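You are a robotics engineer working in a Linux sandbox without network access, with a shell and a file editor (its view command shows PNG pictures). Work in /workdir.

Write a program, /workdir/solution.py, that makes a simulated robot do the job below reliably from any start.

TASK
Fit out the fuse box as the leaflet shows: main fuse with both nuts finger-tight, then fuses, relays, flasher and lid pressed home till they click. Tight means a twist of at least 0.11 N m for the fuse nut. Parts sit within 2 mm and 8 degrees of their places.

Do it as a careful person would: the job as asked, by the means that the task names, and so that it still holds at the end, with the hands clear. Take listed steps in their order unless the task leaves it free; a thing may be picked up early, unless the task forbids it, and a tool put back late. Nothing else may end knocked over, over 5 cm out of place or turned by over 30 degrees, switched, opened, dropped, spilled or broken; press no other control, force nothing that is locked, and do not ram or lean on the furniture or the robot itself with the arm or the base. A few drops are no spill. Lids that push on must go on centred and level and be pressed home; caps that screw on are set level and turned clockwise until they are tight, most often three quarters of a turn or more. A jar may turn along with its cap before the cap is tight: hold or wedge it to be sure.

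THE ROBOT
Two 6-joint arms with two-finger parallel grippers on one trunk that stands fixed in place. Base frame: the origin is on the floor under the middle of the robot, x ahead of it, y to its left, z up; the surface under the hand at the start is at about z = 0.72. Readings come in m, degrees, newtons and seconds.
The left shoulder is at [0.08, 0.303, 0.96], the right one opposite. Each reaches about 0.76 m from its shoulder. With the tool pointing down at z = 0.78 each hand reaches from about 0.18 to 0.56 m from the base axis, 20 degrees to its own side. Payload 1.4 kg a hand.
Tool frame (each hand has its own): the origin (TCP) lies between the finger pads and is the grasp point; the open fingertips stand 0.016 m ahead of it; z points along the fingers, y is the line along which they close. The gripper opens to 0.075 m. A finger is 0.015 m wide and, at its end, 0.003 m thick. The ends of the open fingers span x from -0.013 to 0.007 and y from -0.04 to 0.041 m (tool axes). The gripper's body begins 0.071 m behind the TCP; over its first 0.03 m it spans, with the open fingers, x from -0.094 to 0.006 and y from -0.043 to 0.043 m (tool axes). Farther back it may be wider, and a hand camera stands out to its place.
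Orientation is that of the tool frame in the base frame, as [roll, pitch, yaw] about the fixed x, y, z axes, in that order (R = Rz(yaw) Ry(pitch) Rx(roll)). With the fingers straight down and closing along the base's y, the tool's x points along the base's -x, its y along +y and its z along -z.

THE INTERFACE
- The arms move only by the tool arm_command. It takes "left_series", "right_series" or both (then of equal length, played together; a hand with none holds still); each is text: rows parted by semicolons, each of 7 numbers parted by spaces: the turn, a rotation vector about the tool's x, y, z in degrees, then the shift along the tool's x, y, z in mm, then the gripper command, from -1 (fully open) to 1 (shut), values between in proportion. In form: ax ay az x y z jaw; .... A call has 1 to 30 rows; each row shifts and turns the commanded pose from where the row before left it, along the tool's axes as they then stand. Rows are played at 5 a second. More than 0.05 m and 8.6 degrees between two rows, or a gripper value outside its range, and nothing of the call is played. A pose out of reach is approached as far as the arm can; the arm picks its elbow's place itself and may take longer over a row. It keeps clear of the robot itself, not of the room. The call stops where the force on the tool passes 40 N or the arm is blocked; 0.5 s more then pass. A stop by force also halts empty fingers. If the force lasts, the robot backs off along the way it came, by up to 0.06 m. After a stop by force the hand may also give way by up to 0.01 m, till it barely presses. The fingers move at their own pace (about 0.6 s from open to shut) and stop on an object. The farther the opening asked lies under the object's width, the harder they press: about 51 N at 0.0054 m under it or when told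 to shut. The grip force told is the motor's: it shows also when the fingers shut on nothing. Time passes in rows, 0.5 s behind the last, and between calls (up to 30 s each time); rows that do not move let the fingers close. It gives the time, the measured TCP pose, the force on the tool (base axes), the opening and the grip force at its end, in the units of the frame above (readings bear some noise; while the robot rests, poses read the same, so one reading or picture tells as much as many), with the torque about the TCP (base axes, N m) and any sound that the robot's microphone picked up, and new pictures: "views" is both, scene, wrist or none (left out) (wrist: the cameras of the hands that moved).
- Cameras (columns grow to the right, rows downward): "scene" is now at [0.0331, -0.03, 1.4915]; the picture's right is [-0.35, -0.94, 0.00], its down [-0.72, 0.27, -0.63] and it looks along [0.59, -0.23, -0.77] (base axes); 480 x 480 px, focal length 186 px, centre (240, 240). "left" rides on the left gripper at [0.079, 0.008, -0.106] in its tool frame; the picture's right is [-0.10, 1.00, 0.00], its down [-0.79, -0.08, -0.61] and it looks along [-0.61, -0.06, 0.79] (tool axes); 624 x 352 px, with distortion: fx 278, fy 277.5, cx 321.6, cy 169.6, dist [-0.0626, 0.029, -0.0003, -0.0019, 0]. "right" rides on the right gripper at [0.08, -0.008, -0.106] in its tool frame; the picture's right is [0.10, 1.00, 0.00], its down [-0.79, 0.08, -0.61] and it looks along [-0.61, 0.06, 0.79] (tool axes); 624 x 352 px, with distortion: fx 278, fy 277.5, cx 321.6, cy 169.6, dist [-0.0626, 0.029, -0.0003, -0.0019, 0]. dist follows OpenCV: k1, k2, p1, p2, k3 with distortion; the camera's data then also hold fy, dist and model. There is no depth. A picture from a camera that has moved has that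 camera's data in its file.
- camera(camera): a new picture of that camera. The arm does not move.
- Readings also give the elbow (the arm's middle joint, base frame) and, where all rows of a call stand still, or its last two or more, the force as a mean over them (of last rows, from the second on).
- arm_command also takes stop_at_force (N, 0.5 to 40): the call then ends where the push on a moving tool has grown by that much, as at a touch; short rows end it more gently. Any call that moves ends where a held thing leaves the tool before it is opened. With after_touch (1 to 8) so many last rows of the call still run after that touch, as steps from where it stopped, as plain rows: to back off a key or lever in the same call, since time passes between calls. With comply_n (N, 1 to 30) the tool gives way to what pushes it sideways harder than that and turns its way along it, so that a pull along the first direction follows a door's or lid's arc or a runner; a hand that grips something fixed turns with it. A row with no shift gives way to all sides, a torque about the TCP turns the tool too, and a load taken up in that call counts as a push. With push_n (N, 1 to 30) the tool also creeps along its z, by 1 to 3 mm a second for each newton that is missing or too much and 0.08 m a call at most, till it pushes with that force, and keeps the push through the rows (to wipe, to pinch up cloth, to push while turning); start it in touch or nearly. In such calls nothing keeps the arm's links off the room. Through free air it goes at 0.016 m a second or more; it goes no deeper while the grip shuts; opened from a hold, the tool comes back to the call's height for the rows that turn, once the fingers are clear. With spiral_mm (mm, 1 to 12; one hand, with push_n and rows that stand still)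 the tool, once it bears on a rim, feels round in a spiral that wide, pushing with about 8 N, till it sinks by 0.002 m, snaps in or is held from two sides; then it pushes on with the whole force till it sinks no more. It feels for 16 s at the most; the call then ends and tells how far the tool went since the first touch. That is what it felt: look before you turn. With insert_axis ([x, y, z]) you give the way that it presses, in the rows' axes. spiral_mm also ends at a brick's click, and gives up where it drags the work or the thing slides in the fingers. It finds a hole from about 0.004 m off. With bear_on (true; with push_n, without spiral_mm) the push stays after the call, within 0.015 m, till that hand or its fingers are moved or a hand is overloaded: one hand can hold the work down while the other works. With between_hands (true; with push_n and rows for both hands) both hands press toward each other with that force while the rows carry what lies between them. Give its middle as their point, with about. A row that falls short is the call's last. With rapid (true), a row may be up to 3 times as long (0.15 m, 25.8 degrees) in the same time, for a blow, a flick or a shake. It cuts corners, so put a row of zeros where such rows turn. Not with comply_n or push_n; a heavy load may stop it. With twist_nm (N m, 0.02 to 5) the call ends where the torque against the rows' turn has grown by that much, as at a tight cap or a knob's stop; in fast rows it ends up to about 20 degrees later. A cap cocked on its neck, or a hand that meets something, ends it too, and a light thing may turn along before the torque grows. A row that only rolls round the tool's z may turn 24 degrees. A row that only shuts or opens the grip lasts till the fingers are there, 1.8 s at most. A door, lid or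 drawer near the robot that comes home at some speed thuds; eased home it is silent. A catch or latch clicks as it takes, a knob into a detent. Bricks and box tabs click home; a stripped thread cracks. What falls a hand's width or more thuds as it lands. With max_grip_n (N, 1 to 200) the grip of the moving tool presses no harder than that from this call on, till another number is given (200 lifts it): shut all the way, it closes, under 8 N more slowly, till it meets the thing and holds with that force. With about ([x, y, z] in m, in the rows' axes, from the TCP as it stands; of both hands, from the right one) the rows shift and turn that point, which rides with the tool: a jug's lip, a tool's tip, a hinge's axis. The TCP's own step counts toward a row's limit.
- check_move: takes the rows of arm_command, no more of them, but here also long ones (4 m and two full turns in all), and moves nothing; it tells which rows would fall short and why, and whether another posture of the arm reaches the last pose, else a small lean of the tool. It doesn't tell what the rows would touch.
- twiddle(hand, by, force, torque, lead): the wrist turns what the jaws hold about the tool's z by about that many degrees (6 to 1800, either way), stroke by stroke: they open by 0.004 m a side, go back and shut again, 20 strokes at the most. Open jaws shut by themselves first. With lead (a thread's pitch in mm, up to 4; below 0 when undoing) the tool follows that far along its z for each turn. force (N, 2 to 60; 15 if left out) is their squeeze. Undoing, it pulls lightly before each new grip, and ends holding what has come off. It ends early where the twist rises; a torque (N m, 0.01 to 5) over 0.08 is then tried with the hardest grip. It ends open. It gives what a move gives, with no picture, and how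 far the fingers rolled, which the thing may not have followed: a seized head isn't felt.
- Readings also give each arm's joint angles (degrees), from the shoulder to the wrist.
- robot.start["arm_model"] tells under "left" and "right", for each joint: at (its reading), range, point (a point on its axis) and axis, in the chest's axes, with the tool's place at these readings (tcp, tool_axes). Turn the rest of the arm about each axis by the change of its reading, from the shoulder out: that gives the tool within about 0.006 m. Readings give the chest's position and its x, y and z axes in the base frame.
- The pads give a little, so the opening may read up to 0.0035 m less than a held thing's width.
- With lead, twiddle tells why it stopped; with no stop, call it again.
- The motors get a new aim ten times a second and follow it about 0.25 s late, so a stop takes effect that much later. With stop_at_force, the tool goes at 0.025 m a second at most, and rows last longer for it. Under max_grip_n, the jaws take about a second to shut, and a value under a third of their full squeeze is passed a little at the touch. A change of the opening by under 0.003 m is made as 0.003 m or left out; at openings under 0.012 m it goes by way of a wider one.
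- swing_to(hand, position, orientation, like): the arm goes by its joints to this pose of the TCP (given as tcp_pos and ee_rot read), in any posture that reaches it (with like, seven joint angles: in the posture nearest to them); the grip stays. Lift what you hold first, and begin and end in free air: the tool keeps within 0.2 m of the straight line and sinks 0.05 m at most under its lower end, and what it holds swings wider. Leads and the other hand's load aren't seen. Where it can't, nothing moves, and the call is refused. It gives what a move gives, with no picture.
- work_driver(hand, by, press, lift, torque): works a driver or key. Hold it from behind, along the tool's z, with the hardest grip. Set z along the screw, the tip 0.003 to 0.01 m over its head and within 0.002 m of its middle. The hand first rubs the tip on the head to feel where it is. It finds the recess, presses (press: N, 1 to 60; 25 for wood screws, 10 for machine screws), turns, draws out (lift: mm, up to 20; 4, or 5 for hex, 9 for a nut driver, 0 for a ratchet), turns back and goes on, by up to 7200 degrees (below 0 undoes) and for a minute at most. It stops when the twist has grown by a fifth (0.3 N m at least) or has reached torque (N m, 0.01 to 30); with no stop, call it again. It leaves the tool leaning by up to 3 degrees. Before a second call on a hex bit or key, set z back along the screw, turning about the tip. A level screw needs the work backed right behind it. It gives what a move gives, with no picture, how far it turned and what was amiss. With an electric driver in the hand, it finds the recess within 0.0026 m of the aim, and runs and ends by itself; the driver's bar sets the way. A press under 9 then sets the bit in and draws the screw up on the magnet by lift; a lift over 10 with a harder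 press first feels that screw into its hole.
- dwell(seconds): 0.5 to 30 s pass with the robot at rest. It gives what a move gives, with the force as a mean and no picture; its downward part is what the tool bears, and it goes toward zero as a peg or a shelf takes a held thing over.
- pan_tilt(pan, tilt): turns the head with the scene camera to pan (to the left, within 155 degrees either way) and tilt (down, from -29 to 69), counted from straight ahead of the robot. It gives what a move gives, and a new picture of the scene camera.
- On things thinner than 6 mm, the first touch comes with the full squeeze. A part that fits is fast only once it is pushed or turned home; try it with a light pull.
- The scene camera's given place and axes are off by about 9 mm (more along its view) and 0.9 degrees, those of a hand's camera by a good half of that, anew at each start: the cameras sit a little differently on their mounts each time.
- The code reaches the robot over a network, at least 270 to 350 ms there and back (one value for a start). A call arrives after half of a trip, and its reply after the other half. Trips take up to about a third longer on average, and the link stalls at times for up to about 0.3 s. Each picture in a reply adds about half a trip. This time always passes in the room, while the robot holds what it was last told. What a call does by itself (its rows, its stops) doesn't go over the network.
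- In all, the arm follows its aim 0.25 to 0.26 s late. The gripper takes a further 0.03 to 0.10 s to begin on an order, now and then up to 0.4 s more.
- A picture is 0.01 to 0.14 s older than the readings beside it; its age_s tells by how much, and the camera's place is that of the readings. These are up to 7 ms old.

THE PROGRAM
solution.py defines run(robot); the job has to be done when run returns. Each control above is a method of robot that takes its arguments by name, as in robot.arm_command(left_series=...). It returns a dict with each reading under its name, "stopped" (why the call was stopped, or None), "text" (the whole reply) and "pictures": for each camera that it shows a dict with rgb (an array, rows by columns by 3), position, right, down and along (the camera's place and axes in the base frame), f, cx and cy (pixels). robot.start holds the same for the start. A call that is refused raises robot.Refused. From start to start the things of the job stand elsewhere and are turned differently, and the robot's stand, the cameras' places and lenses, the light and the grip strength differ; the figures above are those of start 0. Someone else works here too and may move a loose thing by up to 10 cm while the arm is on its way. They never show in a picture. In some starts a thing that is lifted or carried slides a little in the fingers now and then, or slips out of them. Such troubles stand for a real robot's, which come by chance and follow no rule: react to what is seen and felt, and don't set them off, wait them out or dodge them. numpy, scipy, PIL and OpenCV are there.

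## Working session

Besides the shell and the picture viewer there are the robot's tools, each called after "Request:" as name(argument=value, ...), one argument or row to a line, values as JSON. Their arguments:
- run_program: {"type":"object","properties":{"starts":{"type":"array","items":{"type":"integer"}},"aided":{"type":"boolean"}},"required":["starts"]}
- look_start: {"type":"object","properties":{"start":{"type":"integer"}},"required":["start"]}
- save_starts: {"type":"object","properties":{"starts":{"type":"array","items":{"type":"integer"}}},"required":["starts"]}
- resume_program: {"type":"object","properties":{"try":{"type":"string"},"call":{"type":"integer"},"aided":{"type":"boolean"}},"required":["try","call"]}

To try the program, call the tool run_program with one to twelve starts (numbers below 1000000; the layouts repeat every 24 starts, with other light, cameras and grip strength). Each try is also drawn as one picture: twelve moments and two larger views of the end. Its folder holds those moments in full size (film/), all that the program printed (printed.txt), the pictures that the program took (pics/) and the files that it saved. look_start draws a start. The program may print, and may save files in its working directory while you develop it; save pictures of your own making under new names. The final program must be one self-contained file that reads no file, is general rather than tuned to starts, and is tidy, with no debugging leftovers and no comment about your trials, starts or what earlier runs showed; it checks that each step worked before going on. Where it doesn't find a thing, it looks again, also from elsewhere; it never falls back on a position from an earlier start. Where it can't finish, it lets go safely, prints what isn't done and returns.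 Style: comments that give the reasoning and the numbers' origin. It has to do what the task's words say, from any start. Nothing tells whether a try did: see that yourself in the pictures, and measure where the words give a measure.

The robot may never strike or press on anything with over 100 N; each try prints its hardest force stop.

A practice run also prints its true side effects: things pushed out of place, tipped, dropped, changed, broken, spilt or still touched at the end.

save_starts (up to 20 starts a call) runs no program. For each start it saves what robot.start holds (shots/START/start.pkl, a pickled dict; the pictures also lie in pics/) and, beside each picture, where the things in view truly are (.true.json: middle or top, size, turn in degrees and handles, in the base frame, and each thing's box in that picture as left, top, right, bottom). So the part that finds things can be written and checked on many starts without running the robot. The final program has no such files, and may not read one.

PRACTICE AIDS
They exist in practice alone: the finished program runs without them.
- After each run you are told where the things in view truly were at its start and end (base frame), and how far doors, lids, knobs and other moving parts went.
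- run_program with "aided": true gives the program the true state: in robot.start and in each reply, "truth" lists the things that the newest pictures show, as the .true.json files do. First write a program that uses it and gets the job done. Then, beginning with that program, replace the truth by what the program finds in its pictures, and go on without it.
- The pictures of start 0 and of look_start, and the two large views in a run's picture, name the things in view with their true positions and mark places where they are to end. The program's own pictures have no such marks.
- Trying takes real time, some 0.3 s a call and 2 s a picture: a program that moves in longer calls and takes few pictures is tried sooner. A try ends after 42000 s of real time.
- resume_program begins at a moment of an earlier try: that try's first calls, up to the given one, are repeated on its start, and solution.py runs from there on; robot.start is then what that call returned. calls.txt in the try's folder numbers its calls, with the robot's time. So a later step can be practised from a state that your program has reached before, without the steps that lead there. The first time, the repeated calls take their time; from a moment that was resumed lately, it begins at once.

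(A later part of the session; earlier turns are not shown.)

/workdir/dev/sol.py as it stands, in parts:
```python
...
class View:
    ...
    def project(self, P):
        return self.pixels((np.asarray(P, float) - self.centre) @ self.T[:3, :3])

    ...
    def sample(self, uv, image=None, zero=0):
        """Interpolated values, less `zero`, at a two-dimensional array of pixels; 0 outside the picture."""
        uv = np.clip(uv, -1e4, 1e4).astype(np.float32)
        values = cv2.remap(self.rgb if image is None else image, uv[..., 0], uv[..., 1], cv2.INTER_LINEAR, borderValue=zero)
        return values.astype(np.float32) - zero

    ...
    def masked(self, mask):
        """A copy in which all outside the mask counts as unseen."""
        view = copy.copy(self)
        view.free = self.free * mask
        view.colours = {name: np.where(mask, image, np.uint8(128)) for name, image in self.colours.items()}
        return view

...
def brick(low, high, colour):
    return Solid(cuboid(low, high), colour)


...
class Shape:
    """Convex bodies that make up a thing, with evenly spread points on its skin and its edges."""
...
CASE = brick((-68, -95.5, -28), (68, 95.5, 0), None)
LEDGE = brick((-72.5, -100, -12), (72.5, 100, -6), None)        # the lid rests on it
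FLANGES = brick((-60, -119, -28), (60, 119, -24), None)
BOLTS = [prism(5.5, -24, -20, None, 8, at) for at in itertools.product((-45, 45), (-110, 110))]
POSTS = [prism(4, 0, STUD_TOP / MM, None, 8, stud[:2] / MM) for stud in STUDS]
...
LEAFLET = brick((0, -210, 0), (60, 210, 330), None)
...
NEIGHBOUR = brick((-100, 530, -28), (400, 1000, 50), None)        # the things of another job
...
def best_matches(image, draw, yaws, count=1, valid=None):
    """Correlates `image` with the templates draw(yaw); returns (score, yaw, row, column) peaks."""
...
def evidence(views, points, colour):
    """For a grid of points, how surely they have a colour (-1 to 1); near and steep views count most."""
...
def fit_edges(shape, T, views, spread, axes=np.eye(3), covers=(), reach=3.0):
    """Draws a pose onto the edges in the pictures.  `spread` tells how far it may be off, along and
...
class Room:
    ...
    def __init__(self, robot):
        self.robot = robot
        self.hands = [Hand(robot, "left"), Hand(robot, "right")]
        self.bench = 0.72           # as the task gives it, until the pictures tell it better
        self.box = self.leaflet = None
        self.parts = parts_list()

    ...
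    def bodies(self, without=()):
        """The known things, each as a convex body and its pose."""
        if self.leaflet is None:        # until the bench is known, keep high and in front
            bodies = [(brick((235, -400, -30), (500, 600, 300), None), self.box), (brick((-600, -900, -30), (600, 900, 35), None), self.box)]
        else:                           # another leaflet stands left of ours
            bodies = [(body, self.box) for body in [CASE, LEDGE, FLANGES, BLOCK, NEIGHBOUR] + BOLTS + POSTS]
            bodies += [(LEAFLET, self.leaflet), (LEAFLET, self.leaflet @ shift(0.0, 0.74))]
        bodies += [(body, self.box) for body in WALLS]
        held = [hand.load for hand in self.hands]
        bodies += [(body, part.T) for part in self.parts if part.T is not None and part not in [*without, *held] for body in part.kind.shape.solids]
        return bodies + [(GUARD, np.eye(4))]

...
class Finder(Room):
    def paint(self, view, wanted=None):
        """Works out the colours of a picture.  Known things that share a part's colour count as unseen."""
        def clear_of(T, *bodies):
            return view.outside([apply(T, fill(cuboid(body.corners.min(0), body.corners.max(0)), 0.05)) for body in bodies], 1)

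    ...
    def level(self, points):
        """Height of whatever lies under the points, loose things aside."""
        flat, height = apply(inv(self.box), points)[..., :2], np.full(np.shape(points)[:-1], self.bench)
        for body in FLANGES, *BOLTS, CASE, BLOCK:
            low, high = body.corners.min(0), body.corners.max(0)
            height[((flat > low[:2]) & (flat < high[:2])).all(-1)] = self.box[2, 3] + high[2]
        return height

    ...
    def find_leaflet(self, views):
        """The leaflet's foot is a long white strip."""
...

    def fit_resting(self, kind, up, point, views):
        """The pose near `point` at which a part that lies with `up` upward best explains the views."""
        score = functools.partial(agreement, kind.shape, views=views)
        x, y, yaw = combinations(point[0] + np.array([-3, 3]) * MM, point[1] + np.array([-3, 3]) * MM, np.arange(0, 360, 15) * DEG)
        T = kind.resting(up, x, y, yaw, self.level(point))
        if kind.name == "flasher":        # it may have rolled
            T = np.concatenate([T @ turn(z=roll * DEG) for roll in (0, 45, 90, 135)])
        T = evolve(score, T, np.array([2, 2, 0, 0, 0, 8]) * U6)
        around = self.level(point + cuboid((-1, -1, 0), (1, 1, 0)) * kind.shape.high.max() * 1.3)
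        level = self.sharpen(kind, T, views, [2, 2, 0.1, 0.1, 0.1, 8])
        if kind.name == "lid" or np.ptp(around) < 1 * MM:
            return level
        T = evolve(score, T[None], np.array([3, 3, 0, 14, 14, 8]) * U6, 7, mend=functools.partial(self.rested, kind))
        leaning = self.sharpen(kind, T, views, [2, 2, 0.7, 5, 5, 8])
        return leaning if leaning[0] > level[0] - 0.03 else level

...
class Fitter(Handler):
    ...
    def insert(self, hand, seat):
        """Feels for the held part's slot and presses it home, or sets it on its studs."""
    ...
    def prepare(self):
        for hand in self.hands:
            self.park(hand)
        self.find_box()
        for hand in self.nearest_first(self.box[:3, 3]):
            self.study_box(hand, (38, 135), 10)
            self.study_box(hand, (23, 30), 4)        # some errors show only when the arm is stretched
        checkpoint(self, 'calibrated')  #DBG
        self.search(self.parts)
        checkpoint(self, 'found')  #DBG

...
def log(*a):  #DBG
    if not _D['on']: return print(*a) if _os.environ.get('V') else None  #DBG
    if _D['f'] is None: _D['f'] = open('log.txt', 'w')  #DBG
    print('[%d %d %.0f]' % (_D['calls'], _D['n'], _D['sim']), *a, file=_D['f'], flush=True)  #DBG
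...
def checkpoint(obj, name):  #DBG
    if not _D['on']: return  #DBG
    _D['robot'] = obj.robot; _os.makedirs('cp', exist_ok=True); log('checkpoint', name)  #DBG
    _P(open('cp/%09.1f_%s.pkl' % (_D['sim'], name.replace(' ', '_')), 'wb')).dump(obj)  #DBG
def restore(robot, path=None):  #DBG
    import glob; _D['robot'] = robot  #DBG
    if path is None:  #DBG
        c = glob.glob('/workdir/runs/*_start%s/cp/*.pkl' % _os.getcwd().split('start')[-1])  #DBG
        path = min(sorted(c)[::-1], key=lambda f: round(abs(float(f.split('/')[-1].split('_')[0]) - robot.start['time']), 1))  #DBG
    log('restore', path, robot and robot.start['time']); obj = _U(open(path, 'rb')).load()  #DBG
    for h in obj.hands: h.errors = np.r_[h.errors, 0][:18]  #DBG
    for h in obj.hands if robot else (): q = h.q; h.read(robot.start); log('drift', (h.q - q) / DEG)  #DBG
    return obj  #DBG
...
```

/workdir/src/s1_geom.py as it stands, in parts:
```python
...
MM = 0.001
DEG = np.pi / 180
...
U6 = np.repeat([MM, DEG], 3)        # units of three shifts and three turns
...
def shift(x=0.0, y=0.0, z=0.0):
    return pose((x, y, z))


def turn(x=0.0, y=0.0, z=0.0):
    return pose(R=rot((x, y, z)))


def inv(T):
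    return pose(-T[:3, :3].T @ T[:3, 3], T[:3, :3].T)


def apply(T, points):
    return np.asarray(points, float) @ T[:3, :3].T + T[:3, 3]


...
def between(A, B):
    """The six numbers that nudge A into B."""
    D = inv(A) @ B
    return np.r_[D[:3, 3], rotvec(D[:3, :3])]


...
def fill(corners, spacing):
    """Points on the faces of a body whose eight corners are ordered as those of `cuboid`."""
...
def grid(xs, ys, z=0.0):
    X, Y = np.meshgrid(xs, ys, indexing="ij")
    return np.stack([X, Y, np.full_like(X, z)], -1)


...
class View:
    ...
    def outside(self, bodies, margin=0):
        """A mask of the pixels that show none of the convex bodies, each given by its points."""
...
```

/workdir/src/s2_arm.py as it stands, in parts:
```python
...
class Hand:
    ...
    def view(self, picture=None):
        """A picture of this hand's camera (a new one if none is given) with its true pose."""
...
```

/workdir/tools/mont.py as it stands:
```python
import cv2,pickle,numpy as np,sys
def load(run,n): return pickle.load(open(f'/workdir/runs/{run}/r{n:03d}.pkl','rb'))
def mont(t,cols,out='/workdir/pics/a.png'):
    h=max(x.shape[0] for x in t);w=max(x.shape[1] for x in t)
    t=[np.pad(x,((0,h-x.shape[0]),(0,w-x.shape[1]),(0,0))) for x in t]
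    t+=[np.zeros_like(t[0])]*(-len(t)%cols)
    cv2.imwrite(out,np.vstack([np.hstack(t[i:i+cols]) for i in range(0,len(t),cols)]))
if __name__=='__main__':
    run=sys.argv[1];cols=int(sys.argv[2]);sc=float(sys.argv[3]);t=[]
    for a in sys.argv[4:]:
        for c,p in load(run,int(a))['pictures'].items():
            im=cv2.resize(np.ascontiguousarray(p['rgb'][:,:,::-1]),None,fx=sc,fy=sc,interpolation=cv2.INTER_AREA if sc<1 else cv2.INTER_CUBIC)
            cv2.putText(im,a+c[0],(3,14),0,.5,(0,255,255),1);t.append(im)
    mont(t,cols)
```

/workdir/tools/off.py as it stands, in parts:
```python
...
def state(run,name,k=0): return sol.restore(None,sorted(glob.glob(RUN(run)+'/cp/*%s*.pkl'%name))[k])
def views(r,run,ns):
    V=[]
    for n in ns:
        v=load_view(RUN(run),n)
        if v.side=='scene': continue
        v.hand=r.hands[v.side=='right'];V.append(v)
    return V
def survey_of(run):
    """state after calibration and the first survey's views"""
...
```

View /workdir/pics/a.png

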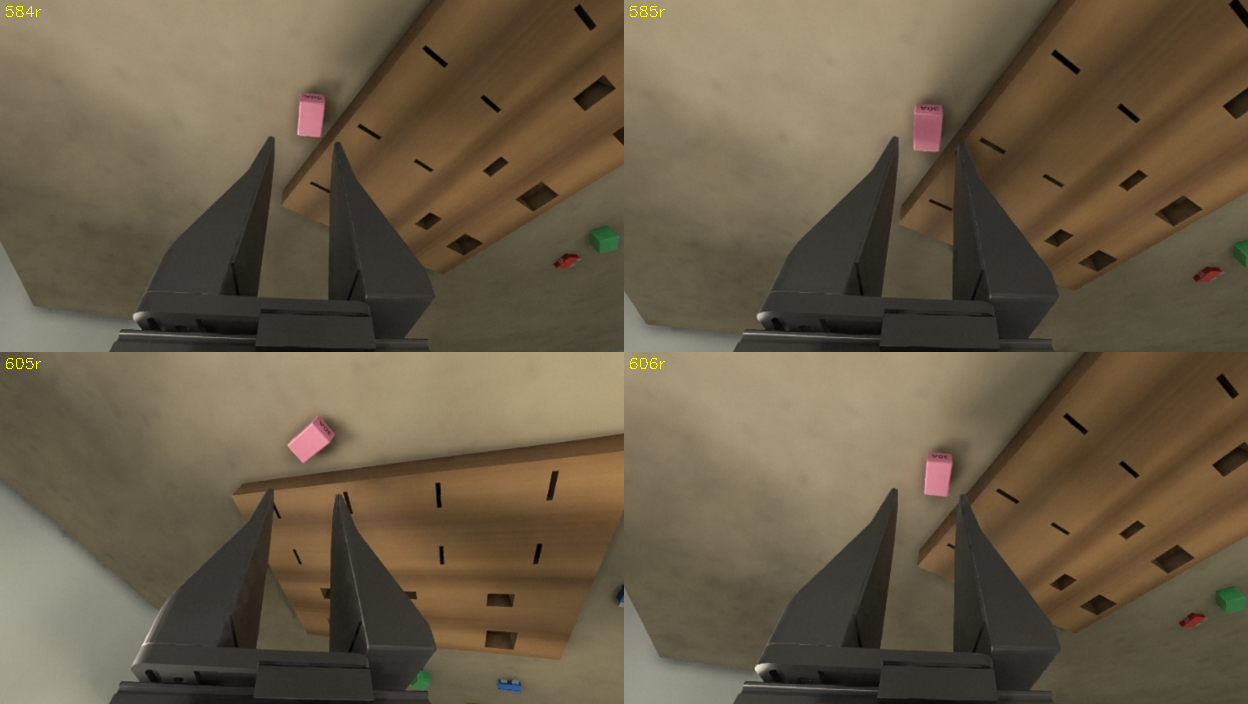

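```bash
cd /workdir && sed -n 1,40p src/s3_box.py; cat src/s4v_vision.py
```

```text
# ---------------------------------------------------------------- the fuse box
# Box frame: origin in the middle of the top, x to the back (the blade fuses are in front), y to the
# left.  All figures were measured on a mosaic of hand-camera pictures of the top.

BOX_HALF = np.array([67.5, 95.0]) * MM
BOX_HEIGHT = 28 * MM
# The white print: centre of brightness x, y, middle x, y, size x, y and amount of white (mm, mm2).
MARKS = np.array(
    [(23.97, 70.16, 23.5, 70.1, 10.8, 22.0, 105), (24.43, 23.09, 23.5, 23.1, 10.8, 21.2, 95),
     (24.17, -23.89, 23.5, -23.9, 10.8, 22.0, 107), (23.71, -70.47, 23.7, -69.7, 5.0, 27.3, 63),
     (-12.36, 74.46, -12.3, 74.3, 6.4, 14.2, 38), (-12.40, 36.23, -12.3, 36.3, 6.4, 14.4, 38),
     (-16.34, -42.46, -16.3, -42.8, 5.8, 36.3, 106)]
    + [(x, y, -60.3, 70 - 20 * k, 6.6, 4.8 if white < 20 else 9.2, white) for k, (x, y, white) in enumerate(
        [(-60.48, 69.84, 27), (-60.44, 49.80, 27), (-60.36, 29.97, 29), (-60.43, 9.79, 27),
         (-60.29, -10.05, 30), (-60.37, -30.19, 29), (-60.21, -49.81, 17), (-60.32, -69.87, 30)])])
MARK_POINTS = np.c_[MARKS[:, :2] * MM, np.zeros(len(MARKS))]
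STUDS = np.array([(0.5, -18.0, 0.0), (0.5, -68.0, 0.0)]) * MM
STUD_TOP = 19 * MM
CASE = brick((-68, -95.5, -28), (68, 95.5, 0), None)
LEDGE = brick((-72.5, -100, -12), (72.5, 100, -6), None)        # the lid rests on it
FLANGES = brick((-60, -119, -28), (60, 119, -24), None)
BOLTS = [prism(5.5, -24, -20, None, 8, at) for at in itertools.product((-45, 45), (-110, 110))]
POSTS = [prism(4, 0, STUD_TOP / MM, None, 8, stud[:2] / MM) for stud in STUDS]
# A wooden parts block lies beside the box.  Behind them stands the leaflet, leaning back by 36 degrees.
BLOCK = brick((-74, -359, -28), (94, -151, -12), None)
LEAFLET = brick((0, -210, 0), (60, 210, 330), None)
LEAFLET_LEAN = turn(y=36 * DEG)
NEIGHBOUR = brick((-100, 530, -28), (400, 1000, 50), None)        # the things of another job
# The box is bolted to the bench, which stands in a corner of the room under a window sill.
BENCH = brick((-335, -620, -28), (440, 1000, 32), None)
WALLS = [brick((-900, -800, -30), (450, -620, 900), None), brick((-900, -800, 180), (-100, -565, 260), None)]


def sketch_box(xs, ys):
    """The box's top as a grey picture over a grid of the box frame."""
    P = grid(xs, ys)[..., :2]
    image = np.where((np.abs(P) < BOX_HALF).all(-1), 0.0, 0.35)
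    for _, _, x, y, dx, dy, white in MARKS:


# ---------------------------------------------------------------- finding things in pictures
# Colours are told as logarithms against the bench's own colour, which cancels the light and the
# camera's cast: red over green, green over blue, brightness.

PALETTE = {"red": [(0.94, -0.02, -0.4), (0.6, -0.07, -0.1)], "pink": [(0.37, -0.32, 0.25)],
           "blue": [(-0.67, -0.62, -0.15), (-0.46, -0.63, -0.25), (-0.33, -0.45, 0.1)], "green": [(-0.77, 0.35, -0.25), (-0.5, 0.18, 0.0)],
           "yellow": [(0.08, 0.99, 0.0), (0.04, 0.62, 0.1), (0.08, 0.4, 0.65)], "warm": [(0.12, 0.2, 0.1), (0.3, 0.25, -0.1), (0.1, 0.35, -0.2)],
           "neutral": [(-0.02, -0.08, -1.3), (-0.07, -0.17, -0.8), (-0.07, -0.17, -0.3), (-0.07, -0.16, 0.2)],
           "bench": [(0.0, 0.0, 0.1), (0.0, 0.0, -0.45)], "flange": [(-0.31, -0.27, -0.6)]}
BRIGHTNESS_WEIGHT = 0.12        # shadows change brightness eight times as much as they change hue
PRINTED = ("relay", "flasher", "cartridge")        # parts whose pose is read from their print
LETTERING = 0.06                # a cartridge's lettering darkens the middle of its head by more than this


def classify(view, bench, flanges):
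    """For each colour, a map from 1 (surely not) to 255 (surely so); 128 where nothing is seen.
    The masks tell where the bench and the box's flanges should be.  The light changes from place to place."""
    logs = np.log(cv2.GaussianBlur(view.rgb, (0, 0), 0.6).astype(np.float32) + 8)
    known = bench if bench.sum() > 500 else view.free > 0
    logs -= np.median(logs[known][::7], 0)
    blue = logs[..., 2] - logs[..., 0]        # the clear lid tints what lies behind it
    blue -= np.percentile(blue[known][::7], 30)
    plain = (bench & (np.ptp(logs, axis=2) < 0.2))[::8, ::8, None].astype(np.float32)
    light = cv2.GaussianBlur(logs[::8, ::8] * plain, (0, 0), 6) / (cv2.GaussianBlur(plain, (0, 0), 6)[..., None] + 0.05)
    logs -= cv2.resize(light, logs.shape[1::-1])
    planes = logs[..., 0] - logs[..., 1], logs[..., 1] - logs[..., 2], logs.mean(2)
    distances = np.sqrt([np.min([(planes[0] - a) ** 2 + (planes[1] - b) ** 2 + (BRIGHTNESS_WEIGHT * (planes[2] - c)) ** 2
                                 for a, b, c in samples], 0) for samples in PALETTE.values()])
    distances[-1] += ~flanges
    best, second = np.partition(distances, 1, axis=0)[:2]
    maps = {"dark": -5 * (planes[2] + 0.3), "shade": planes[2] / 2, "haze": 20 * (blue - 0.07)}
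    for name, own in zip(list(PALETTE)[:-2], distances):
        rival = np.where(own == best, second, best)
        maps[name] = 2.5 * (rival - own) / (rival + own)
    maps["black"] = np.minimum(maps["dark"], maps["neutral"])
    view.colours = {name: (128.5 + np.clip(values, -1, 1) * view.free * 127).astype(np.uint8) for name, values in maps.items()}


def evidence(views, points, colour):
    """For a grid of points, how surely they have a colour (-1 to 1); near and steep views count most."""
    total, weights = 0.0, 1.0
    for view in views:
        rays = (points - view.centre).astype(np.float32)
        uv = view.pixels(rays @ view.T[:3, :3].astype(np.float32))
        weight = view.sample(uv, view.free) * (rays @ view.T[:3, 2] > 0) * rays[..., 2] ** 2 / (rays ** 2).sum(-1) ** 2.5
        total, weights = total + weight * view.colour(uv, colour), weights + weight
    return (total / weights).astype(np.float32)


def coverage(shape, T, views):
    """For each of the shape's colours and the poses T: its area in the pictures, and how much of that
    has the colour and has not."""
    sums = np.zeros((3, len(shape.skin), len(T)))
    ends = np.array([shape.solids[0].corners.min(0), shape.solids[0].corners.max(0)], np.float32)
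    for view in views:
        M = (inv(view.T) @ T).astype(np.float32)
        towards = -np.einsum("nij,ni->nj", M[:, :3, :3], M[:, :3, 3])
        towards /= np.linalg.norm(towards, axis=1, keepdims=True)
        for k, (colour, (points, normals)) in enumerate(shape.skin.items()):
            area = (towards @ normals.T).clip(0)
            some = area.any(0)
            points, normals, area = points[some], normals[some], area[:, some]
            if k > 0:        # pins may lie behind the body
                reach = (ends[:, None, None] - points) / (towards[:, None] + 1e-9)
                area *= reach.min(0).max(-1).clip(0) > reach.max(0).min(-1)
            if len(points):
                match = area * view.colour(view.pixels(points @ M[:, :3, :3].transpose(0, 2, 1) + M[:, None, :3, 3]), colour)
                if k == 0 and shape.shiny:        # metal is grey where it mirrors the ceiling, but not where it mirrors the bench
                    up, n = T[:, 2, :3].astype(np.float32), normals / np.linalg.norm(normals, axis=1, keepdims=True)
                    rising = 2 * (towards @ n.T) * (up @ n.T) > (towards * up).sum(1, keepdims=True)
                    area, match = area * rising, np.where(rising, match, -0.5 * match.clip(0))
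                sums[:, k] += area.sum(1), match.clip(0).sum(1), -match.clip(None, 0).sum(1)
    return sums


def agreement(shape, T, views):
    _, right, wrong = coverage(shape, T, views)
    return (right - wrong).sum(0)


def overlap(shape, T, views):
    """How well a pose accounts for a patch of colour, from 0 to 1: the colour fills it and ends at it,
    and the pins are where they should be.  What is unseen counts half against it."""
    size = 1 + min(0.5, 10 * MM / np.ptp(np.vstack([points for points, _ in shape.skin.values()]), axis=0).max())
    area, right, wrong = coverage(shape, np.array([T, T @ np.diag([size, size, size, 1])]), views) + 1e-9
    filled = (2 * right / (area + right + wrong))[:, 0]
    own, wider = right.sum(0)
    beyond = np.clip((wider * size ** 2 - own) / (own * (size ** 2 - 1)), 0, 1)
    pins = 0.6 if shape.solids[0].colour == "neutral" else 0.2        # much else is grey
    return filled[0] * (1 - pins * max(0, 1 - filled[-1] / 0.4)) * (1 - beyond)


def evolve(score, T, spread, rounds=5, count=100, mend=lambda T: T):
    """Random search for the pose that scores best, from the poses T, along the base's axes."""
    random, T = np.random.default_rng(0), mend(T)
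    values = score(T)
    for k in range(rounds):
        best = np.argsort(-values)[:6]
        d = random.normal(size=(count, 6)) * spread * 0.62 ** k
        parents = T[best[np.arange(count) % len(best)]]
        children = mend(poses(parents[:, :3, 3] + d[:, :3], Rotation.from_rotvec(d[:, 3:]).as_matrix() @ parents[:, :3, :3]))
        T, values = np.concatenate([T[best], children]), np.r_[values[best], score(children)]
    return T[values.argmax()]


def visible_edges(shape, T, view, covers):
    """The shape's edge points that the view shows, their directions, and weights: an outline is
    seen more surely than a crease."""
    points, directions, one, two = shape.edges
    eye = apply(inv(T), view.centre)
    front = [((eye - points) * n).sum(1) > 0 for n in (one, two)]
    weights = np.where(front[0] != front[1], 1.0, 0.4 * (front[0] & ((one * two).sum(1) < 0.7)))
    keep = np.flatnonzero(weights)
    for solid, S in [(solid, T) for solid in shape.solids] + list(covers):
        keep = keep[~solid.hides(apply(inv(S) @ T, points[keep]), apply(inv(S), view.centre))]
    if len(keep):
        keep = keep[view.sample(view.project(apply(T, points[keep]))[None], view.free)[0] > 0]
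    return points[keep], directions[keep], weights[keep]


def edge_profiles(view, T, points, directions, offsets):
    """The pictures' contrast across the edges, at the given offsets in pixels."""
    uv = view.project(apply(T, points))
    along = view.project(apply(T, points + 0.1 * MM * directions)) - uv
    along /= np.linalg.norm(along, axis=1, keepdims=True) + 1e-12
    across = along[:, ::-1] * (1, -1)
    line = uv[:, None] + across[:, None] * offsets[:, None]
    step = sum(np.sqrt(view.sample(line + (k * along + 0.6 * side * across)[:, None]) + 4) * side for k in (-1, 0, 1) for side in (-1, 1))
    return uv, across, np.linalg.norm(step, axis=2) / 3


def fit_edges(shape, T, views, spread, axes=np.eye(3), covers=(), reach=3.0):
    """Draws a pose onto the edges in the pictures.  `spread` tells how far it may be off, along and
    about `axes`.  Returns the pose and the mean contrast along the edges."""
    F = pose(T[:3, 3], axes)
    offsets = np.arange(-2.5 * reach, 2.5 * reach + 0.1, 0.5)

    def place(x):
        return F @ pose(x[:3] * spread[:3], rot(x[3:] * spread[3:])) @ inv(F) @ T

    x, contrast = np.zeros(6), 0.0
    for widths in (reach * np.array([1, 1, 0.7, 0.7]), np.array([1.4, 1.4, 1.0, 1.0, 1.0])):
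        here, rows = place(x), []
        for view in views:
            points, directions, weights = visible_edges(shape, here, view, covers)
            if len(points):
                uv, across, profiles = edge_profiles(view, here, points, directions, offsets)
                J = [((view.project(apply(place(x + 0.01 * e), points)) - uv) * across).sum(1) * 100 for e in np.eye(6)]
                rows.append(np.c_[np.transpose(J), weights, profiles])
        if not rows:
            return T, 0.0
        J, weights, profiles = np.hsplit(np.vstack(rows), [6, 7])
        start, weights = x.copy(), weights[:, 0]
        for width in np.repeat(widths, 2):
            gap = offsets - (J @ (x - start))[:, None]
            pull = profiles ** 3 * np.exp(-0.5 * (gap / width) ** 2)
            strength = np.cbrt(pull.max(1))
            w = weights * np.minimum(strength / (np.median(strength) + 1e-9), 1) ** 2 / width ** 2
            error = (pull * gap).sum(1) / (pull.sum(1) + 1e-12)
            x += np.linalg.solve(J.T * w @ J + np.eye(6), J.T @ (w * error) - x)
        contrast = np.average(np.minimum(strength, 1.5), weights=weights)
    return place(x), contrast


def match_edges(shape, T, views, covers, shifts):
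    """For each of the shifts of the pose T, the mean contrast along the shape's edges.  The views share
    one camera pose, and only what is an edge in all of them counts."""
    points, directions, weights = visible_edges(shape, T, views[0], covers)
    if not len(points):
        return np.zeros(len(shifts))
    offsets = np.arange(-16, 16.1, 0.25)
    uv, across, profiles = zip(*[edge_profiles(view, T, points, directions, offsets) for view in views])
    moved = ((views[0].project(apply(T, points) + shifts[:, None]) - uv[0]) * across[0]).sum(-1)
    contrast = np.log(1 + np.min(profiles, 0) / 0.3)        # so that print counts little more than a faint crease
    shares = weights[:, None] * across[0] ** 4        # the upright edges together count as much as the level ones
    return contrast[np.arange(len(points)), np.searchsorted(offsets[:-1] + 0.125, moved)] @ (shares / (shares.sum(0) + 1)).sum(1)


def crispness(shape, T, views):
    return np.mean([match_edges(shape, T, [view], (), np.zeros((1, 3))) for view in views])


def slide(T, start, view, spread, axes=np.eye(3)):
    """One picture hardly tells distance: moves T along its line of sight to where it best agrees with
    the pose `start`, which may be off by `spread` along `axes`."""
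    ray = T[:3, 3] - view.centre
    along, off = ray @ axes / spread, (T - start)[:3, 3] @ axes / spread
    return pose(-ray * (off @ along) / (along @ along)) @ T


def head_print(kind, T, views, covers):
    """The logarithm of the brightness on and around a part's head, in cells of 0.5 mm; None if no view
    shows that face well."""
    steps = np.arange(-40, 41) * 0.5 * MM
    face = apply(T, grid(steps, steps, kind.half[2]))
    spots = apply(T, grid(*np.outer(kind.half[:2], (-0.6, 0, 0.6)), kind.half[2])).reshape(-1, 3)
    best, sharpest = None, 2.0        # some 2 mm a pixel
    for view in views:
        ray = view.centre - face[40, 40]
        slant = unit(ray) @ T[:3, 2]
        if (slant > max(0.3, sharpest * np.linalg.norm(ray)) and ray @ view.T[:3, 2] < 0
                and view.sample(view.project(spots)[None], view.free).min() > 0.9
                and not any(body.hides(apply(inv(S), spots), apply(inv(S), view.centre)).any() for body, S in covers)):
            best, sharpest = view, slant / np.linalg.norm(ray)
    return None if best is None else np.log(cv2.GaussianBlur(best.sample(best.project(face)).max(-1), (0, 0), 1.0) + 8)


def lettering(face):
    """How much darker a band across the middle of a face is than the bands 3.5 mm to either side."""
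    if face is None:
        return LETTERING
    bands = [cv2.blur(image, (15, 3))[:, 38:43] for image in (face, face.T.copy())]
    return max((np.minimum(band[29:38], band[43:52]) - band[36:45]).max() for band in bands)


def read_print(kind, T, views, covers=()):
    """Turns a pose to suit the print: a relay's white bar marks its front, the line on the flasher
    runs across its pins, and only its lettering tells a cartridge's head from its foot."""
    head = head_print(kind, T, views, covers) if kind.name in PRINTED else None
    if kind.name == "cartridge":
        flipped = T @ turn(x=np.pi)
        log('print', kind.colour, '%.3f %.3f' % (lettering(head), lettering(head_print(kind, flipped, views, covers))))  #DBG
        return flipped if lettering(head_print(kind, flipped, views, covers)) > lettering(head) else T
    if head is None:
        return T
    x, y, _ = np.moveaxis(grid(*[np.arange(-35, 36) * 0.5] * 2), -1, 0)
    ink = cv2.morphologyEx(head, cv2.MORPH_TOPHAT if kind.name == "relay" else cv2.MORPH_BLACKHAT, np.ones((15, 15)))

    def match(mask):
        return cv2.matchTemplate(ink, (mask / np.abs(mask).sum()).astype(np.float32), cv2.TM_CCORR).max()

    if kind.name == "relay":
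        bar = (np.abs(y) < 8) * (1.0 * (np.abs(x + 11) < 1.7) - (np.abs(x + 5.5) < 1.7))
        log('print', kind.colour, np.array([match(np.rot90(bar, k)) for k in range(4)]))  #DBG
        return T @ turn(z=np.pi / 2 * np.argmax([match(np.rot90(bar, k)) for k in range(4)]))
    angles = np.arange(-90, 90, 1.5) * DEG
    lines = [np.exp(-(x * np.cos(a) + y * np.sin(a)) ** 2 / 1.5) * (x * x + y * y < 81) for a in angles]
    log('print flasher', angles[np.argmax([match(line) for line in lines])] / DEG, max([match(line) for line in lines]))  #DBG
    return T @ turn(z=angles[np.argmax([match(line) for line in lines])])
```

```bash
cd /workdir && grep -n "def best_matches" -A18 src/s3_box.py; cat src/s1h_shape.py | sed -n 5,74p; grep -n "BLOCK" src/*.py | cut -c1-150
```

```text
45:def best_matches(image, draw, yaws, count=1, valid=None):
46-    """Correlates `image` with the templates draw(yaw); returns (score, yaw, row, column) peaks."""
47-    scores = []
48-    for yaw in yaws:
49-        template = draw(yaw)
50-        pad = [(n // 2, n // 2) for n in template.shape[:2]] + [(0, 0)] * (image.ndim - 2)
51-        scores.append(cv2.matchTemplate(np.pad(image, pad), template, cv2.TM_CCORR) / np.linalg.norm(template))
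52-    scores, peaks = np.array(scores), []
53-    for _ in range(count):
54-        k, row, column = np.unravel_index(scores.argmax(), scores.shape)
55-        peaks.append((scores[k, row, column], yaws[k], row, column))
56-        scores[:, max(0, row - 20):row + 20, max(0, column - 20):column + 20] = -np.inf
57-    return peaks
58-
59-
60-def box_candidates(view, bench):
61-    """Likely box poses in a head picture: a dark slab with the brown parts block on its right."""
62-    cell = 4 * MM
63-    xs, ys = np.arange(0.2, 0.9, cell), np.arange(-0.7, 0.7, cell)
class Solid:
    """A convex body of one colour, given by its corners in mm."""

    def __init__(self, corners, colour):
        self.corners, self.colour = np.array(corners, float) * MM, colour
        hull = ConvexHull(self.corners)
        self.planes, self.triangles = hull.equations, self.corners[hull.simplices]
        self.edges = [(*self.corners[np.delete(hull.simplices[i], k)], self.planes[i, :3], self.planes[j, :3])
                      for i, neighbours in enumerate(hull.neighbors) for k, j in enumerate(neighbours)
                      if i < j and self.planes[i, :3] @ self.planes[j, :3] < 0.9999]

    def contains(self, points):
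        return (points @ self.planes[:, :3].T + self.planes[:, 3]).max(-1) < 0

    def hides(self, points, eye):
        """Whether the body lies between the points and the eye."""
        height = points @ self.planes[:, :3].T + self.planes[:, 3] + 0.1 * MM
        slope = (eye - points) @ self.planes[:, :3].T + 1e-12
        s = -height / slope
        return np.where(slope < 0, s, 0).max(-1).clip(0) < np.where(slope > 0, s, 1).min(-1).clip(None, 1)


def brick(low, high, colour):
    return Solid(cuboid(low, high), colour)


def prism(radius, low, high, colour, sides=20, at=(0, 0)):
    angles = np.arange(sides) * 2 * np.pi / sides
    return Solid([(at[0] + radius * np.cos(a), at[1] + radius * np.sin(a), z) for a in angles for z in (low, high)], colour)


class Shape:
    """Convex bodies that make up a thing, with evenly spread points on its skin and its edges."""

    def __init__(self, solids, shiny):
        self.solids, self.shiny = solids, shiny
        self.corners = np.vstack([solid.corners for solid in solids])
        self.low, self.high = self.corners.min(0), self.corners.max(0)

    def outside(self, points, own):
        return ~np.any([np.zeros(len(points), bool)] + [solid.contains(points) for solid in self.solids if solid is not own], 0)

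    def skin(self):
        """For each colour: points, normals times the area that each stands for."""
        groups = {}
        for solid in [solid for solid in self.solids if solid.colour]:
            a, b, c = solid.triangles.transpose(1, 0, 2)
            areas = np.linalg.norm(np.cross(b - a, c - a), axis=1) / 2
            count = int(np.clip(areas.sum() / (2.2 * MM) ** 2, 16, 300))
            share = (np.arange(count) + 0.5) / count * areas.sum()
            face = np.searchsorted(np.cumsum(areas), share)
            s = np.sqrt((np.cumsum(areas)[face] - share) / areas[face])[:, None]
            t = (np.arange(count) * 0.618034 % 1)[:, None]        # the golden ratio spreads them evenly
            points, normals = (a[face] + s * ((b - a)[face] + t * (c - b)[face])), solid.planes[face, :3]
            keep = self.outside(points + 0.1 * MM * normals, solid)
            groups.setdefault(solid.colour, []).append(np.hstack([points, normals * areas.sum() / count])[keep])
        return {colour: np.hsplit(np.vstack(rows).astype(np.float32), 2) for colour, rows in groups.items()}

    def edges(self):
        """Points 1.5 mm apart: place, direction, and the normals of the two faces that meet there."""
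        rows = []
        for solid in self.solids:
            for a, b, n, m in solid.edges:
                count = max(1, int(np.linalg.norm(b - a) / (1.5 * MM)))
                points = np.linspace(a, b, count + 2)[1:-1]
                keep = self.outside(points + 0.1 * MM * n, solid) & self.outside(points + 0.1 * MM * m, solid)
                rows += [(p, unit(b - a), n, m) for p in points[keep]]
        return np.array(rows).transpose(1, 0, 2)
src/s3_box.py:27:BLOCK = brick((-74, -359, -28), (94, -151, -12), None)
src/s5_room.py:52:            bodies = [(body, self.box) for body in [CASE, LEDGE, FLANGES, BLOCK, NEIGHBOUR] + BOLTS + POSTS]
src/s6_find.py:32:        case, block = clear_of(self.box, CASE, LEDGE, *BOLTS, *POSTS), clear_of(self.box, BLOCK)
src/s6_find.py:42:        for body in FLANGES, *BOLTS, CASE, BLOCK:
```

```bash
cd /workdir && cat tools/ed | head -30; grep -n "def outside" -A14 src/s1_geom.py; grep -n "def colour" -A5 src/s1_geom.py; grep -n "def masked" -A8 src/s1_geom.py
tools/ed <<'E'
sub('s3', """# A wooden parts block lies beside the box.  Behind them stands the leaflet, leaning back by 36 degrees.
BLOCK = brick((-74, -359, -28), (94, -151, -12), None)
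""", """# A wooden parts block lies beside the box.  Behind them stands the leaflet, leaning back by 36 degrees.
BLOCK = brick((-84, -104, -28), (84, 104, -12), None)
BLOCK_PLACE = shift(0.01, -0.255)
""")
sub('s5', "[CASE, LEDGE, FLANGES, BLOCK, NEIGHBOUR] + BOLTS + POSTS]", "[CASE, LEDGE, FLANGES, NEIGHBOUR] + BOLTS + POSTS]",
 "bodies += [(LEAFLET, self.leaflet),", "bodies += [(BLOCK, self.block), (LEAFLET, self.leaflet),",
 "self.box = self.leaflet = None", "self.box = self.block = self.leaflet = None")
sub('s6', "clear_of(self.box, BLOCK)", "clear_of(self.block, BLOCK)",
"""        flat, height = apply(inv(self.box), points)[..., :2], np.full(np.shape(points)[:-1], self.bench)
        for body in FLANGES, *BOLTS, CASE, BLOCK:
            low, high = body.corners.min(0), body.corners.max(0)
""", """        height = np.full(np.shape(points)[:-1], self.bench)
        for body in FLANGES, *BOLTS, CASE, BLOCK:
            flat = apply(inv(self.block if body is BLOCK else self.box), points)[..., :2]
            low, high = body.corners.min(0), body.corners.max(0)
""",
"""    def fit_resting(self""", '''    def block_astray(self, view):
        """Whether a painted view shows wood where the block should not be."""
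        wood = (view.colours["wood"] > 160) * view.outside([apply(self.block, fill(BLOCK.corners, 0.05))], 3)
        return cv2.erode(wood.astype(np.uint8), np.ones((7, 7))).sum() > 400

    def find_block(self, views):
        """The block is loose, so someone may have moved it."""
        cell = 2 * MM
        xs, ys = np.arange(-0.3, 0.3, cell), np.arange(-0.56, 0.0, cell)
        wood = evidence(views, apply(self.box, grid(xs, ys, BLOCK.corners[:, 2].max())), "wood")

        def draw(yaw):
            beyond = (np.abs(apply(turn(z=-yaw), grid(*[np.arange(-78, 79) * cell] * 2))) - BLOCK.corners.max(0))[..., :2].max(-1)
            return (-np.sign(beyond) * (beyond < 0.015)).astype(np.float32)

        _, yaw, row, column = best_matches(wood, draw, np.arange(-90, 90, 2) * DEG)[0]
        T = self.box @ shift(xs[row], ys[column]) @ turn(z=yaw)
        self.block = fit_edges(Shape([BLOCK], False), T, views, np.array([3, 3, 0.1, 0.1, 0.1, 2]) * U6)[0]

    def fit_resting(self''')
sub('s4v', """    maps["black"] =""", """    maps["wood"] = np.minimum(maps["warm"], 12 * (planes[0] - 0.17))
    maps["black"] =""")
sub('s9', """        checkpoint(self, 'calibrated')""", """        self.block = self.box @ BLOCK_PLACE
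        checkpoint(self, 'calibrated')""")
sub('dbg', "    for h in obj.hands: h.errors =", "    if getattr(obj, 'block', None) is None: obj.block = obj.box @ BLOCK_PLACE  #DBG\n    for h in obj.hands: h.errors =")
E
cat > tools/blk.py <<'E'
import sys; sys.path.insert(0,'/workdir/tools')
from off import *
def amount(r,view):
    wood = (view.colours["wood"] > 160) * view.outside([apply(r.block, fill(BLOCK.corners, 0.05))], 3)
    return cv2.erode(wood.astype(np.uint8), np.ones((7, 7))).sum()
for run in sys.argv[1:]:
    try: r,V=survey_of(run)
    except Exception as e: print(run,e); continue
    r.block=r.box@BLOCK_PLACE; V=V[:27]
    r.find_leaflet(V)
    for v in V: r.paint(v)
    a=sorted(amount(r,v) for v in V)[-3:]
    t=time.time(); r.find_block(V)
    print(run,a,between(r.box@BLOCK_PLACE,r.block)/U6,sorted(amount(r,v) for v in V)[-3:],'%.1fs'%(time.time()-t))
E
python3 tools/blk.py 044_start{24,25,26,27,29,31,34,35,36,38,42,43} 031_start{4,13,15,22} 043_start23 | sed 's/np.uint64//g'
```

```text
#!/bin/bash
# python from stdin with sub()/cut(), then build
cd /workdir; (echo "import sys;sys.path.insert(0,'tools');from sub import *"; cat) | python3 - && tools/build "$@"
184:    def outside(self, bodies, margin=0):
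185-        """A mask of the pixels that show none of the convex bodies, each given by its points."""
186-        mask = np.ones(self.rgb.shape[:2], np.uint8)
187-        for points in bodies:
188-            P = (points - self.centre) @ self.T[:3, :3]
189-            P = P[P[:, 2] > 0.25 * np.linalg.norm(P, axis=1)]        # the rest is far out of the picture
190-            if len(P):
191-                hull = cv2.convexHull(self.pixels(P).round().astype(np.int32))
192-                cv2.fillConvexPoly(mask, hull, 0)
193-                cv2.polylines(mask, [hull], True, 0, max(1, 2 * margin))
194-        return mask
173:    def colour(self, uv, name):
174-        """How surely the pixels have a colour, from -1 to 1, once `classify` has worked that out."""
175-        return self.sample(uv, self.colours[name], 128) / 127
176-
177-    def masked(self, mask):
178-        """A copy in which all outside the mask counts as unseen."""
177:    def masked(self, mask):
178-        """A copy in which all outside the mask counts as unseen."""
179-        view = copy.copy(self)
180-        view.free = self.free * mask
181-        view.colours = {name: np.where(mask, image, np.uint8(128)) for name, image in self.colours.items()}
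182-        return view
183-
184-    def outside(self, bodies, margin=0):
185-        """A mask of the pixels that show none of the convex bodies, each given by its points."""Traceback (most recent call last):
  File "<stdin>", line 44, in <module>
  File "/workdir/tools/sub.py", line 2, in sub
    f=f if '/' in f else __import__('glob').glob('/workdir/src/'+f+'_*')[0]
                         ~~~~~~~~~~~~~~~~~~~~~~~~~~~~~~~~~~~~~~~~~~~~~~~^^^
IndexError: list index out of range
Traceback (most recent call last):
  File "/workdir/tools/blk.py", line 9, in <module>
    r.block=r.box@BLOCK_PLACE; V=V[:27]
                  ^^^^^^^^^^^
NameError: name 'BLOCK_PLACE' is not defined
```

```bash
cd /workdir && tools/ed <<'E'
sub('/workdir/src/dbg.py', "    for h in obj.hands: h.errors =", "    if getattr(obj, 'block', None) is None: obj.block = obj.box @ BLOCK_PLACE  #DBG\n    for h in obj.hands: h.errors =")
E
python3 tools/blk.py 044_start{24,25,26,27,29,31,34,35,36,38,42,43} 031_start{4,13,15,22} 042_start23 | sed 's/np.uint64//g'
```

```text
044_start24 [(24), (25), (28)] [ 0.83  0.69  0.27  0.19 -0.25  0.11] [(24), (25), (28)] 0.4s
044_start25 [(46), (51), (269)] [280.29 146.63   0.1   -0.04   0.11  -0.17] [(51), (269), (344)] 0.3s
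044_start26 [(45), (499), (1793)] [-0.36 -0.23  0.21  0.02  0.17 -0.17] [(45), (499), (1793)] 0.4s
044_start27 [(43), (121), (1159)] [ 0.51  0.06 -0.65 -0.07 -0.    0.09] [(43), (121), (1159)] 0.4s
044_start29 [(17), (22), (59)] [ 0.01 -1.01  0.   -0.25 -0.18 -0.15] [(17), (22), (59)] 0.4s
044_start31 [(61), (368), (752)] [-9.95 -6.56 -0.05 -0.23 -0.01 -2.25] [(61), (368), (752)] 0.4s
044_start34 [(13), (37), (112)] [-0.6  -0.02  0.86  0.86 -0.15  0.28] [(13), (37), (112)] 0.4s
044_start35 [(55), (99), (212)] [ 0.23 -0.73 -0.65  0.33 -0.35  0.16] [(55), (99), (212)] 0.4s
044_start36 [(250), (429), (767)] [ 0.   -0.53 -0.57  0.07 -0.16  0.03] [(250), (429), (767)] 0.4s
044_start38 [(40), (70), (137)] [ 0.67  0.51  0.39 -0.24 -0.14  0.09] [(40), (70), (137)] 0.4s
044_start42 [(48), (66), (118)] [ 1.18  0.36 -1.12 -0.08 -0.26  0.04] [(48), (66), (118)] 0.4s
044_start43 [(76), (107), (827)] [ 0.99 -0.07 -0.46 -0.23 -0.13  0.26] [(76), (107), (827)] 0.4s
031_start4 [(5), (43), (86)] [ 0.67  0.06  0.03 -0.25 -0.12  0.08] [(5), (43), (86)] 0.5s
031_start13 [(24), (28), (78)] [ 0.74  1.47 -0.3   0.33 -0.37  0.5 ] [(24), (28), (78)] 0.4s
031_start15 [(59), (96), (246)] [ 0.4   0.13  0.64  0.63 -0.97  0.51] [(59), (96), (246)] 0.4s
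031_start22 [(42), (54), (404)] [ 0.31 -0.98  0.48  0.97 -0.31  0.14] [(42), (54), (404)] 0.5s
042_start23 list index out of range
```

```bash
cd /workdir && cat > /tmp/b2.py <<'E'
import sys; sys.path.insert(0,'/workdir/tools')
from off import *
import sol
ims=[]
for run in ['044_start%d'%s for s in (24,25,26,27,29,31,34,35,36,38,42,43)]+['031_start%d'%s for s in (4,13,15,22)]:
    r,V=survey_of(run); r.block=r.box@BLOCK_PLACE; V=V[:27]; r.find_leaflet(V)
    P=apply(r.block,grid(np.arange(-.075,.075,.005),np.arange(-.095,.095,.005),-.012)); out=[];best=(0,)
    for v in V:
        r.paint(v)
        ok=v.sample(v.project(P),v.free)*((P-v.centre)@v.T[:3,2]>0)>0.9
        L=np.log(cv2.GaussianBlur(v.rgb,(0,0),1.5).astype(np.float32)+8)
        m=(v.free*v.outside([apply(r.block, fill(BLOCK.corners, 0.05)),apply(r.box,fill(CASE.corners,.05))], 3))>0
        L-=np.median(L[m],0)
        if ok.mean()>0.5:
            c=v.sample(v.project(P),L)[ok]; out.append(np.r_[np.percentile(c[:,0]-c[:,1],[10,50]),np.percentile(c[:,0]-c[:,2],[10,50]),np.median(c.mean(1))])
        w=cv2.erode(((v.colours['wood']>160)*m).astype(np.uint8),np.ones((7,7)))
        if w.sum()>best[0]: best=(w.sum(),v,w,L)
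    e=[max(cv2.erode((np.log(cv2.GaussianBlur(v.rgb,(0,0),1.5).astype(np.float32)+8)@np.float32(k)),np.ones((15,15)))[m].max(initial=-9)-np.median((np.log(v.rgb.astype(np.float32)+8)@k)[m]) for v in V for m in [(v.free*v.outside([apply(r.block, fill(BLOCK.corners, 0.05)),apply(r.box,fill(CASE.corners,.05))], 3))>0]) for k in ((1,-1,0),(1,0,-1))]
    print(run,np.min(out,0),np.median(out,0),np.array(e))
    if run[-2:] in ('25','26','27','43'):
        im=best[1].rgb[:,:,::-1].copy(); im[best[2]>0]=(255,0,255); ims.append(im)
mont(ims,2)
E
python3 /tmp/b2.py
```

```text
044_start24 [ 0.07  0.15  0.04  0.23 -0.35] [ 0.14  0.16  0.26  0.3  -0.01] [0.67 0.56]
044_start25 [ 0.12  0.14  0.21  0.28 -0.32] [ 0.14  0.16  0.28  0.34 -0.18] [0.68 0.63]
044_start26 [-0.02  0.16 -0.1   0.28 -0.36] [ 0.15  0.17  0.26  0.32 -0.11] [0.54 1.  ]
044_start27 [ 0.11  0.14  0.17  0.24 -0.31] [ 0.15  0.16  0.27  0.31 -0.09] [0.8  0.75]
044_start29 [ 0.1   0.15  0.16  0.29 -0.33] [ 0.14  0.17  0.25  0.36 -0.2 ] [0.59 0.87]
044_start31 [ 0.02  0.12 -0.02  0.2  -0.37] [ 0.11  0.16  0.21  0.34 -0.05] [0.68 0.63]
044_start34 [-0.04  0.12 -0.17  0.2  -0.33] [ 0.13  0.16  0.24  0.31 -0.15] [0.49 0.39]
044_start35 [ 0.06  0.1   0.04  0.1  -0.41] [0.16 0.18 0.3  0.35 0.02] [0.74 0.71]
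044_start36 [ 0.14  0.15  0.25  0.29 -0.21] [ 0.15  0.17  0.27  0.32 -0.12] [0.93 0.91]
044_start38 [ 0.05  0.1  -0.01  0.1  -0.38] [ 0.16  0.17  0.31  0.34 -0.15] [0.93 0.87]
044_start42 [-0.05  0.11 -0.19  0.17 -0.27] [ 0.13  0.17  0.18  0.33 -0.06] [0.96 0.91]
044_start43 [-0.04  0.13 -0.17  0.2  -0.31] [ 0.15  0.17  0.28  0.32 -0.11] [0.58 0.68]
031_start4 [ 0.06  0.16  0.02  0.3  -0.42] [ 0.16  0.18  0.32  0.37 -0.24] [0.37 0.5 ]
031_start13 [ 0.16  0.18  0.25  0.33 -0.42] [ 0.16  0.18  0.3   0.35 -0.06] [0.58 0.57]
031_start15 [ 0.09  0.12  0.12  0.19 -0.2 ] [0.14 0.17 0.29 0.34 0.1 ] [0.36 0.43]
031_start22 [0.13 0.15 0.17 0.26 0.07] [0.16 0.19 0.3  0.39 0.13] [0.49 0.72]
```

```bash
cd /workdir && tools/ed <<'E'
sub('s4v', "12 * (planes[0] - 0.17))", "20 * (planes[0] - 0.08))")
cut('s6', '        wood = (view.colours["wood"] > 160)', '    def find_block', '''        around = apply(self.block, grid(*[np.arange(-0.22, 0.22, 4 * MM)] * 2, BLOCK.corners[:, 2].max()))
        wood = evidence([view.masked(view.outside([apply(self.block, fill(BLOCK.corners, 0.05))]))], around, "wood")
        return (cv2.erode(wood, np.ones((3, 3))) > 0.3).sum()        # more than any brown part makes

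''')
E
cat > tools/blk.py <<'E'
import sys; sys.path.insert(0,'/workdir/tools')
from off import *
amount=lambda r,v:int(r.block_astray(v))
for run in sys.argv[1:]:
    try: r,V=survey_of(run)
    except Exception as e: print(run,e); continue
    r.block=r.box@BLOCK_PLACE; V=V[:27]
    r.find_leaflet(V)
    for v in V: r.paint(v)
    a=sorted(amount(r,v) for v in V)[-3:]
    t=time.time(); r.find_block(V)
    print(run,a,between(r.box@BLOCK_PLACE,r.block)[[0,1,5]]/U6[[0,1,5]],sorted(amount(r,v) for v in V)[-3:])
r=state('044_start42','found'); o=[]
for n in list(range(60,600,6))+[584,585]:
    for v in views(r,'044_start42',[n]): r.paint(v); o.append((n,amount(r,v)))
print([x for x in o if x[1]>5])
E
python3 tools/blk.py 044_start{24,25,26,27,29,31,34,35,36,38,42,43} 031_start{4,13,15,22}
```

```text
044_start24 [0, 0, 0] [0.83 0.69 0.11] [0, 0, 0]
044_start25 [0, 1, 1] [0.66 0.34 0.24] [0, 0, 1]
044_start26 [0, 0, 0] [-0.36 -0.23 -0.17] [0, 0, 0]
044_start27 [1, 1, 1] [0.51 0.06 0.09] [1, 1, 2]
044_start29 [0, 0, 0] [ 0.01 -1.01 -0.15] [0, 0, 0]
044_start31 [11, 18, 19] [-9.95 -6.56 -2.25] [2, 2, 2]
044_start34 [1, 2, 3] [-0.6  -0.02  0.28] [1, 2, 3]
044_start35 [0, 0, 0] [ 0.23 -0.73  0.16] [0, 0, 0]
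044_start36 [2, 2, 3] [ 0.   -0.53  0.03] [1, 2, 2]
044_start38 [2, 2, 2] [0.67 0.51 0.09] [2, 2, 2]
044_start42 [0, 1, 3] [1.18 0.36 0.04] [0, 1, 4]
044_start43 [2, 3, 3] [ 0.99 -0.07  0.26] [1, 1, 2]
031_start4 [2, 3, 3] [0.67 0.06 0.08] [1, 1, 2]
031_start13 [3, 4, 4] [0.74 1.47 0.5 ] [3, 3, 4]
031_start15 [1, 2, 3] [0.39 0.14 0.5 ] [1, 2, 2]
031_start22 [0, 0, 0] [ 0.31 -0.98  0.14] [0, 0, 0]
[(354, 24), (438, 116), (444, 79), (450, 35), (462, 24), (510, 112), (516, 148), (540, 18), (558, 128), (564, 147), (576, 34), (588, 143), (594, 75), (584, 98), (585, 83)]
```

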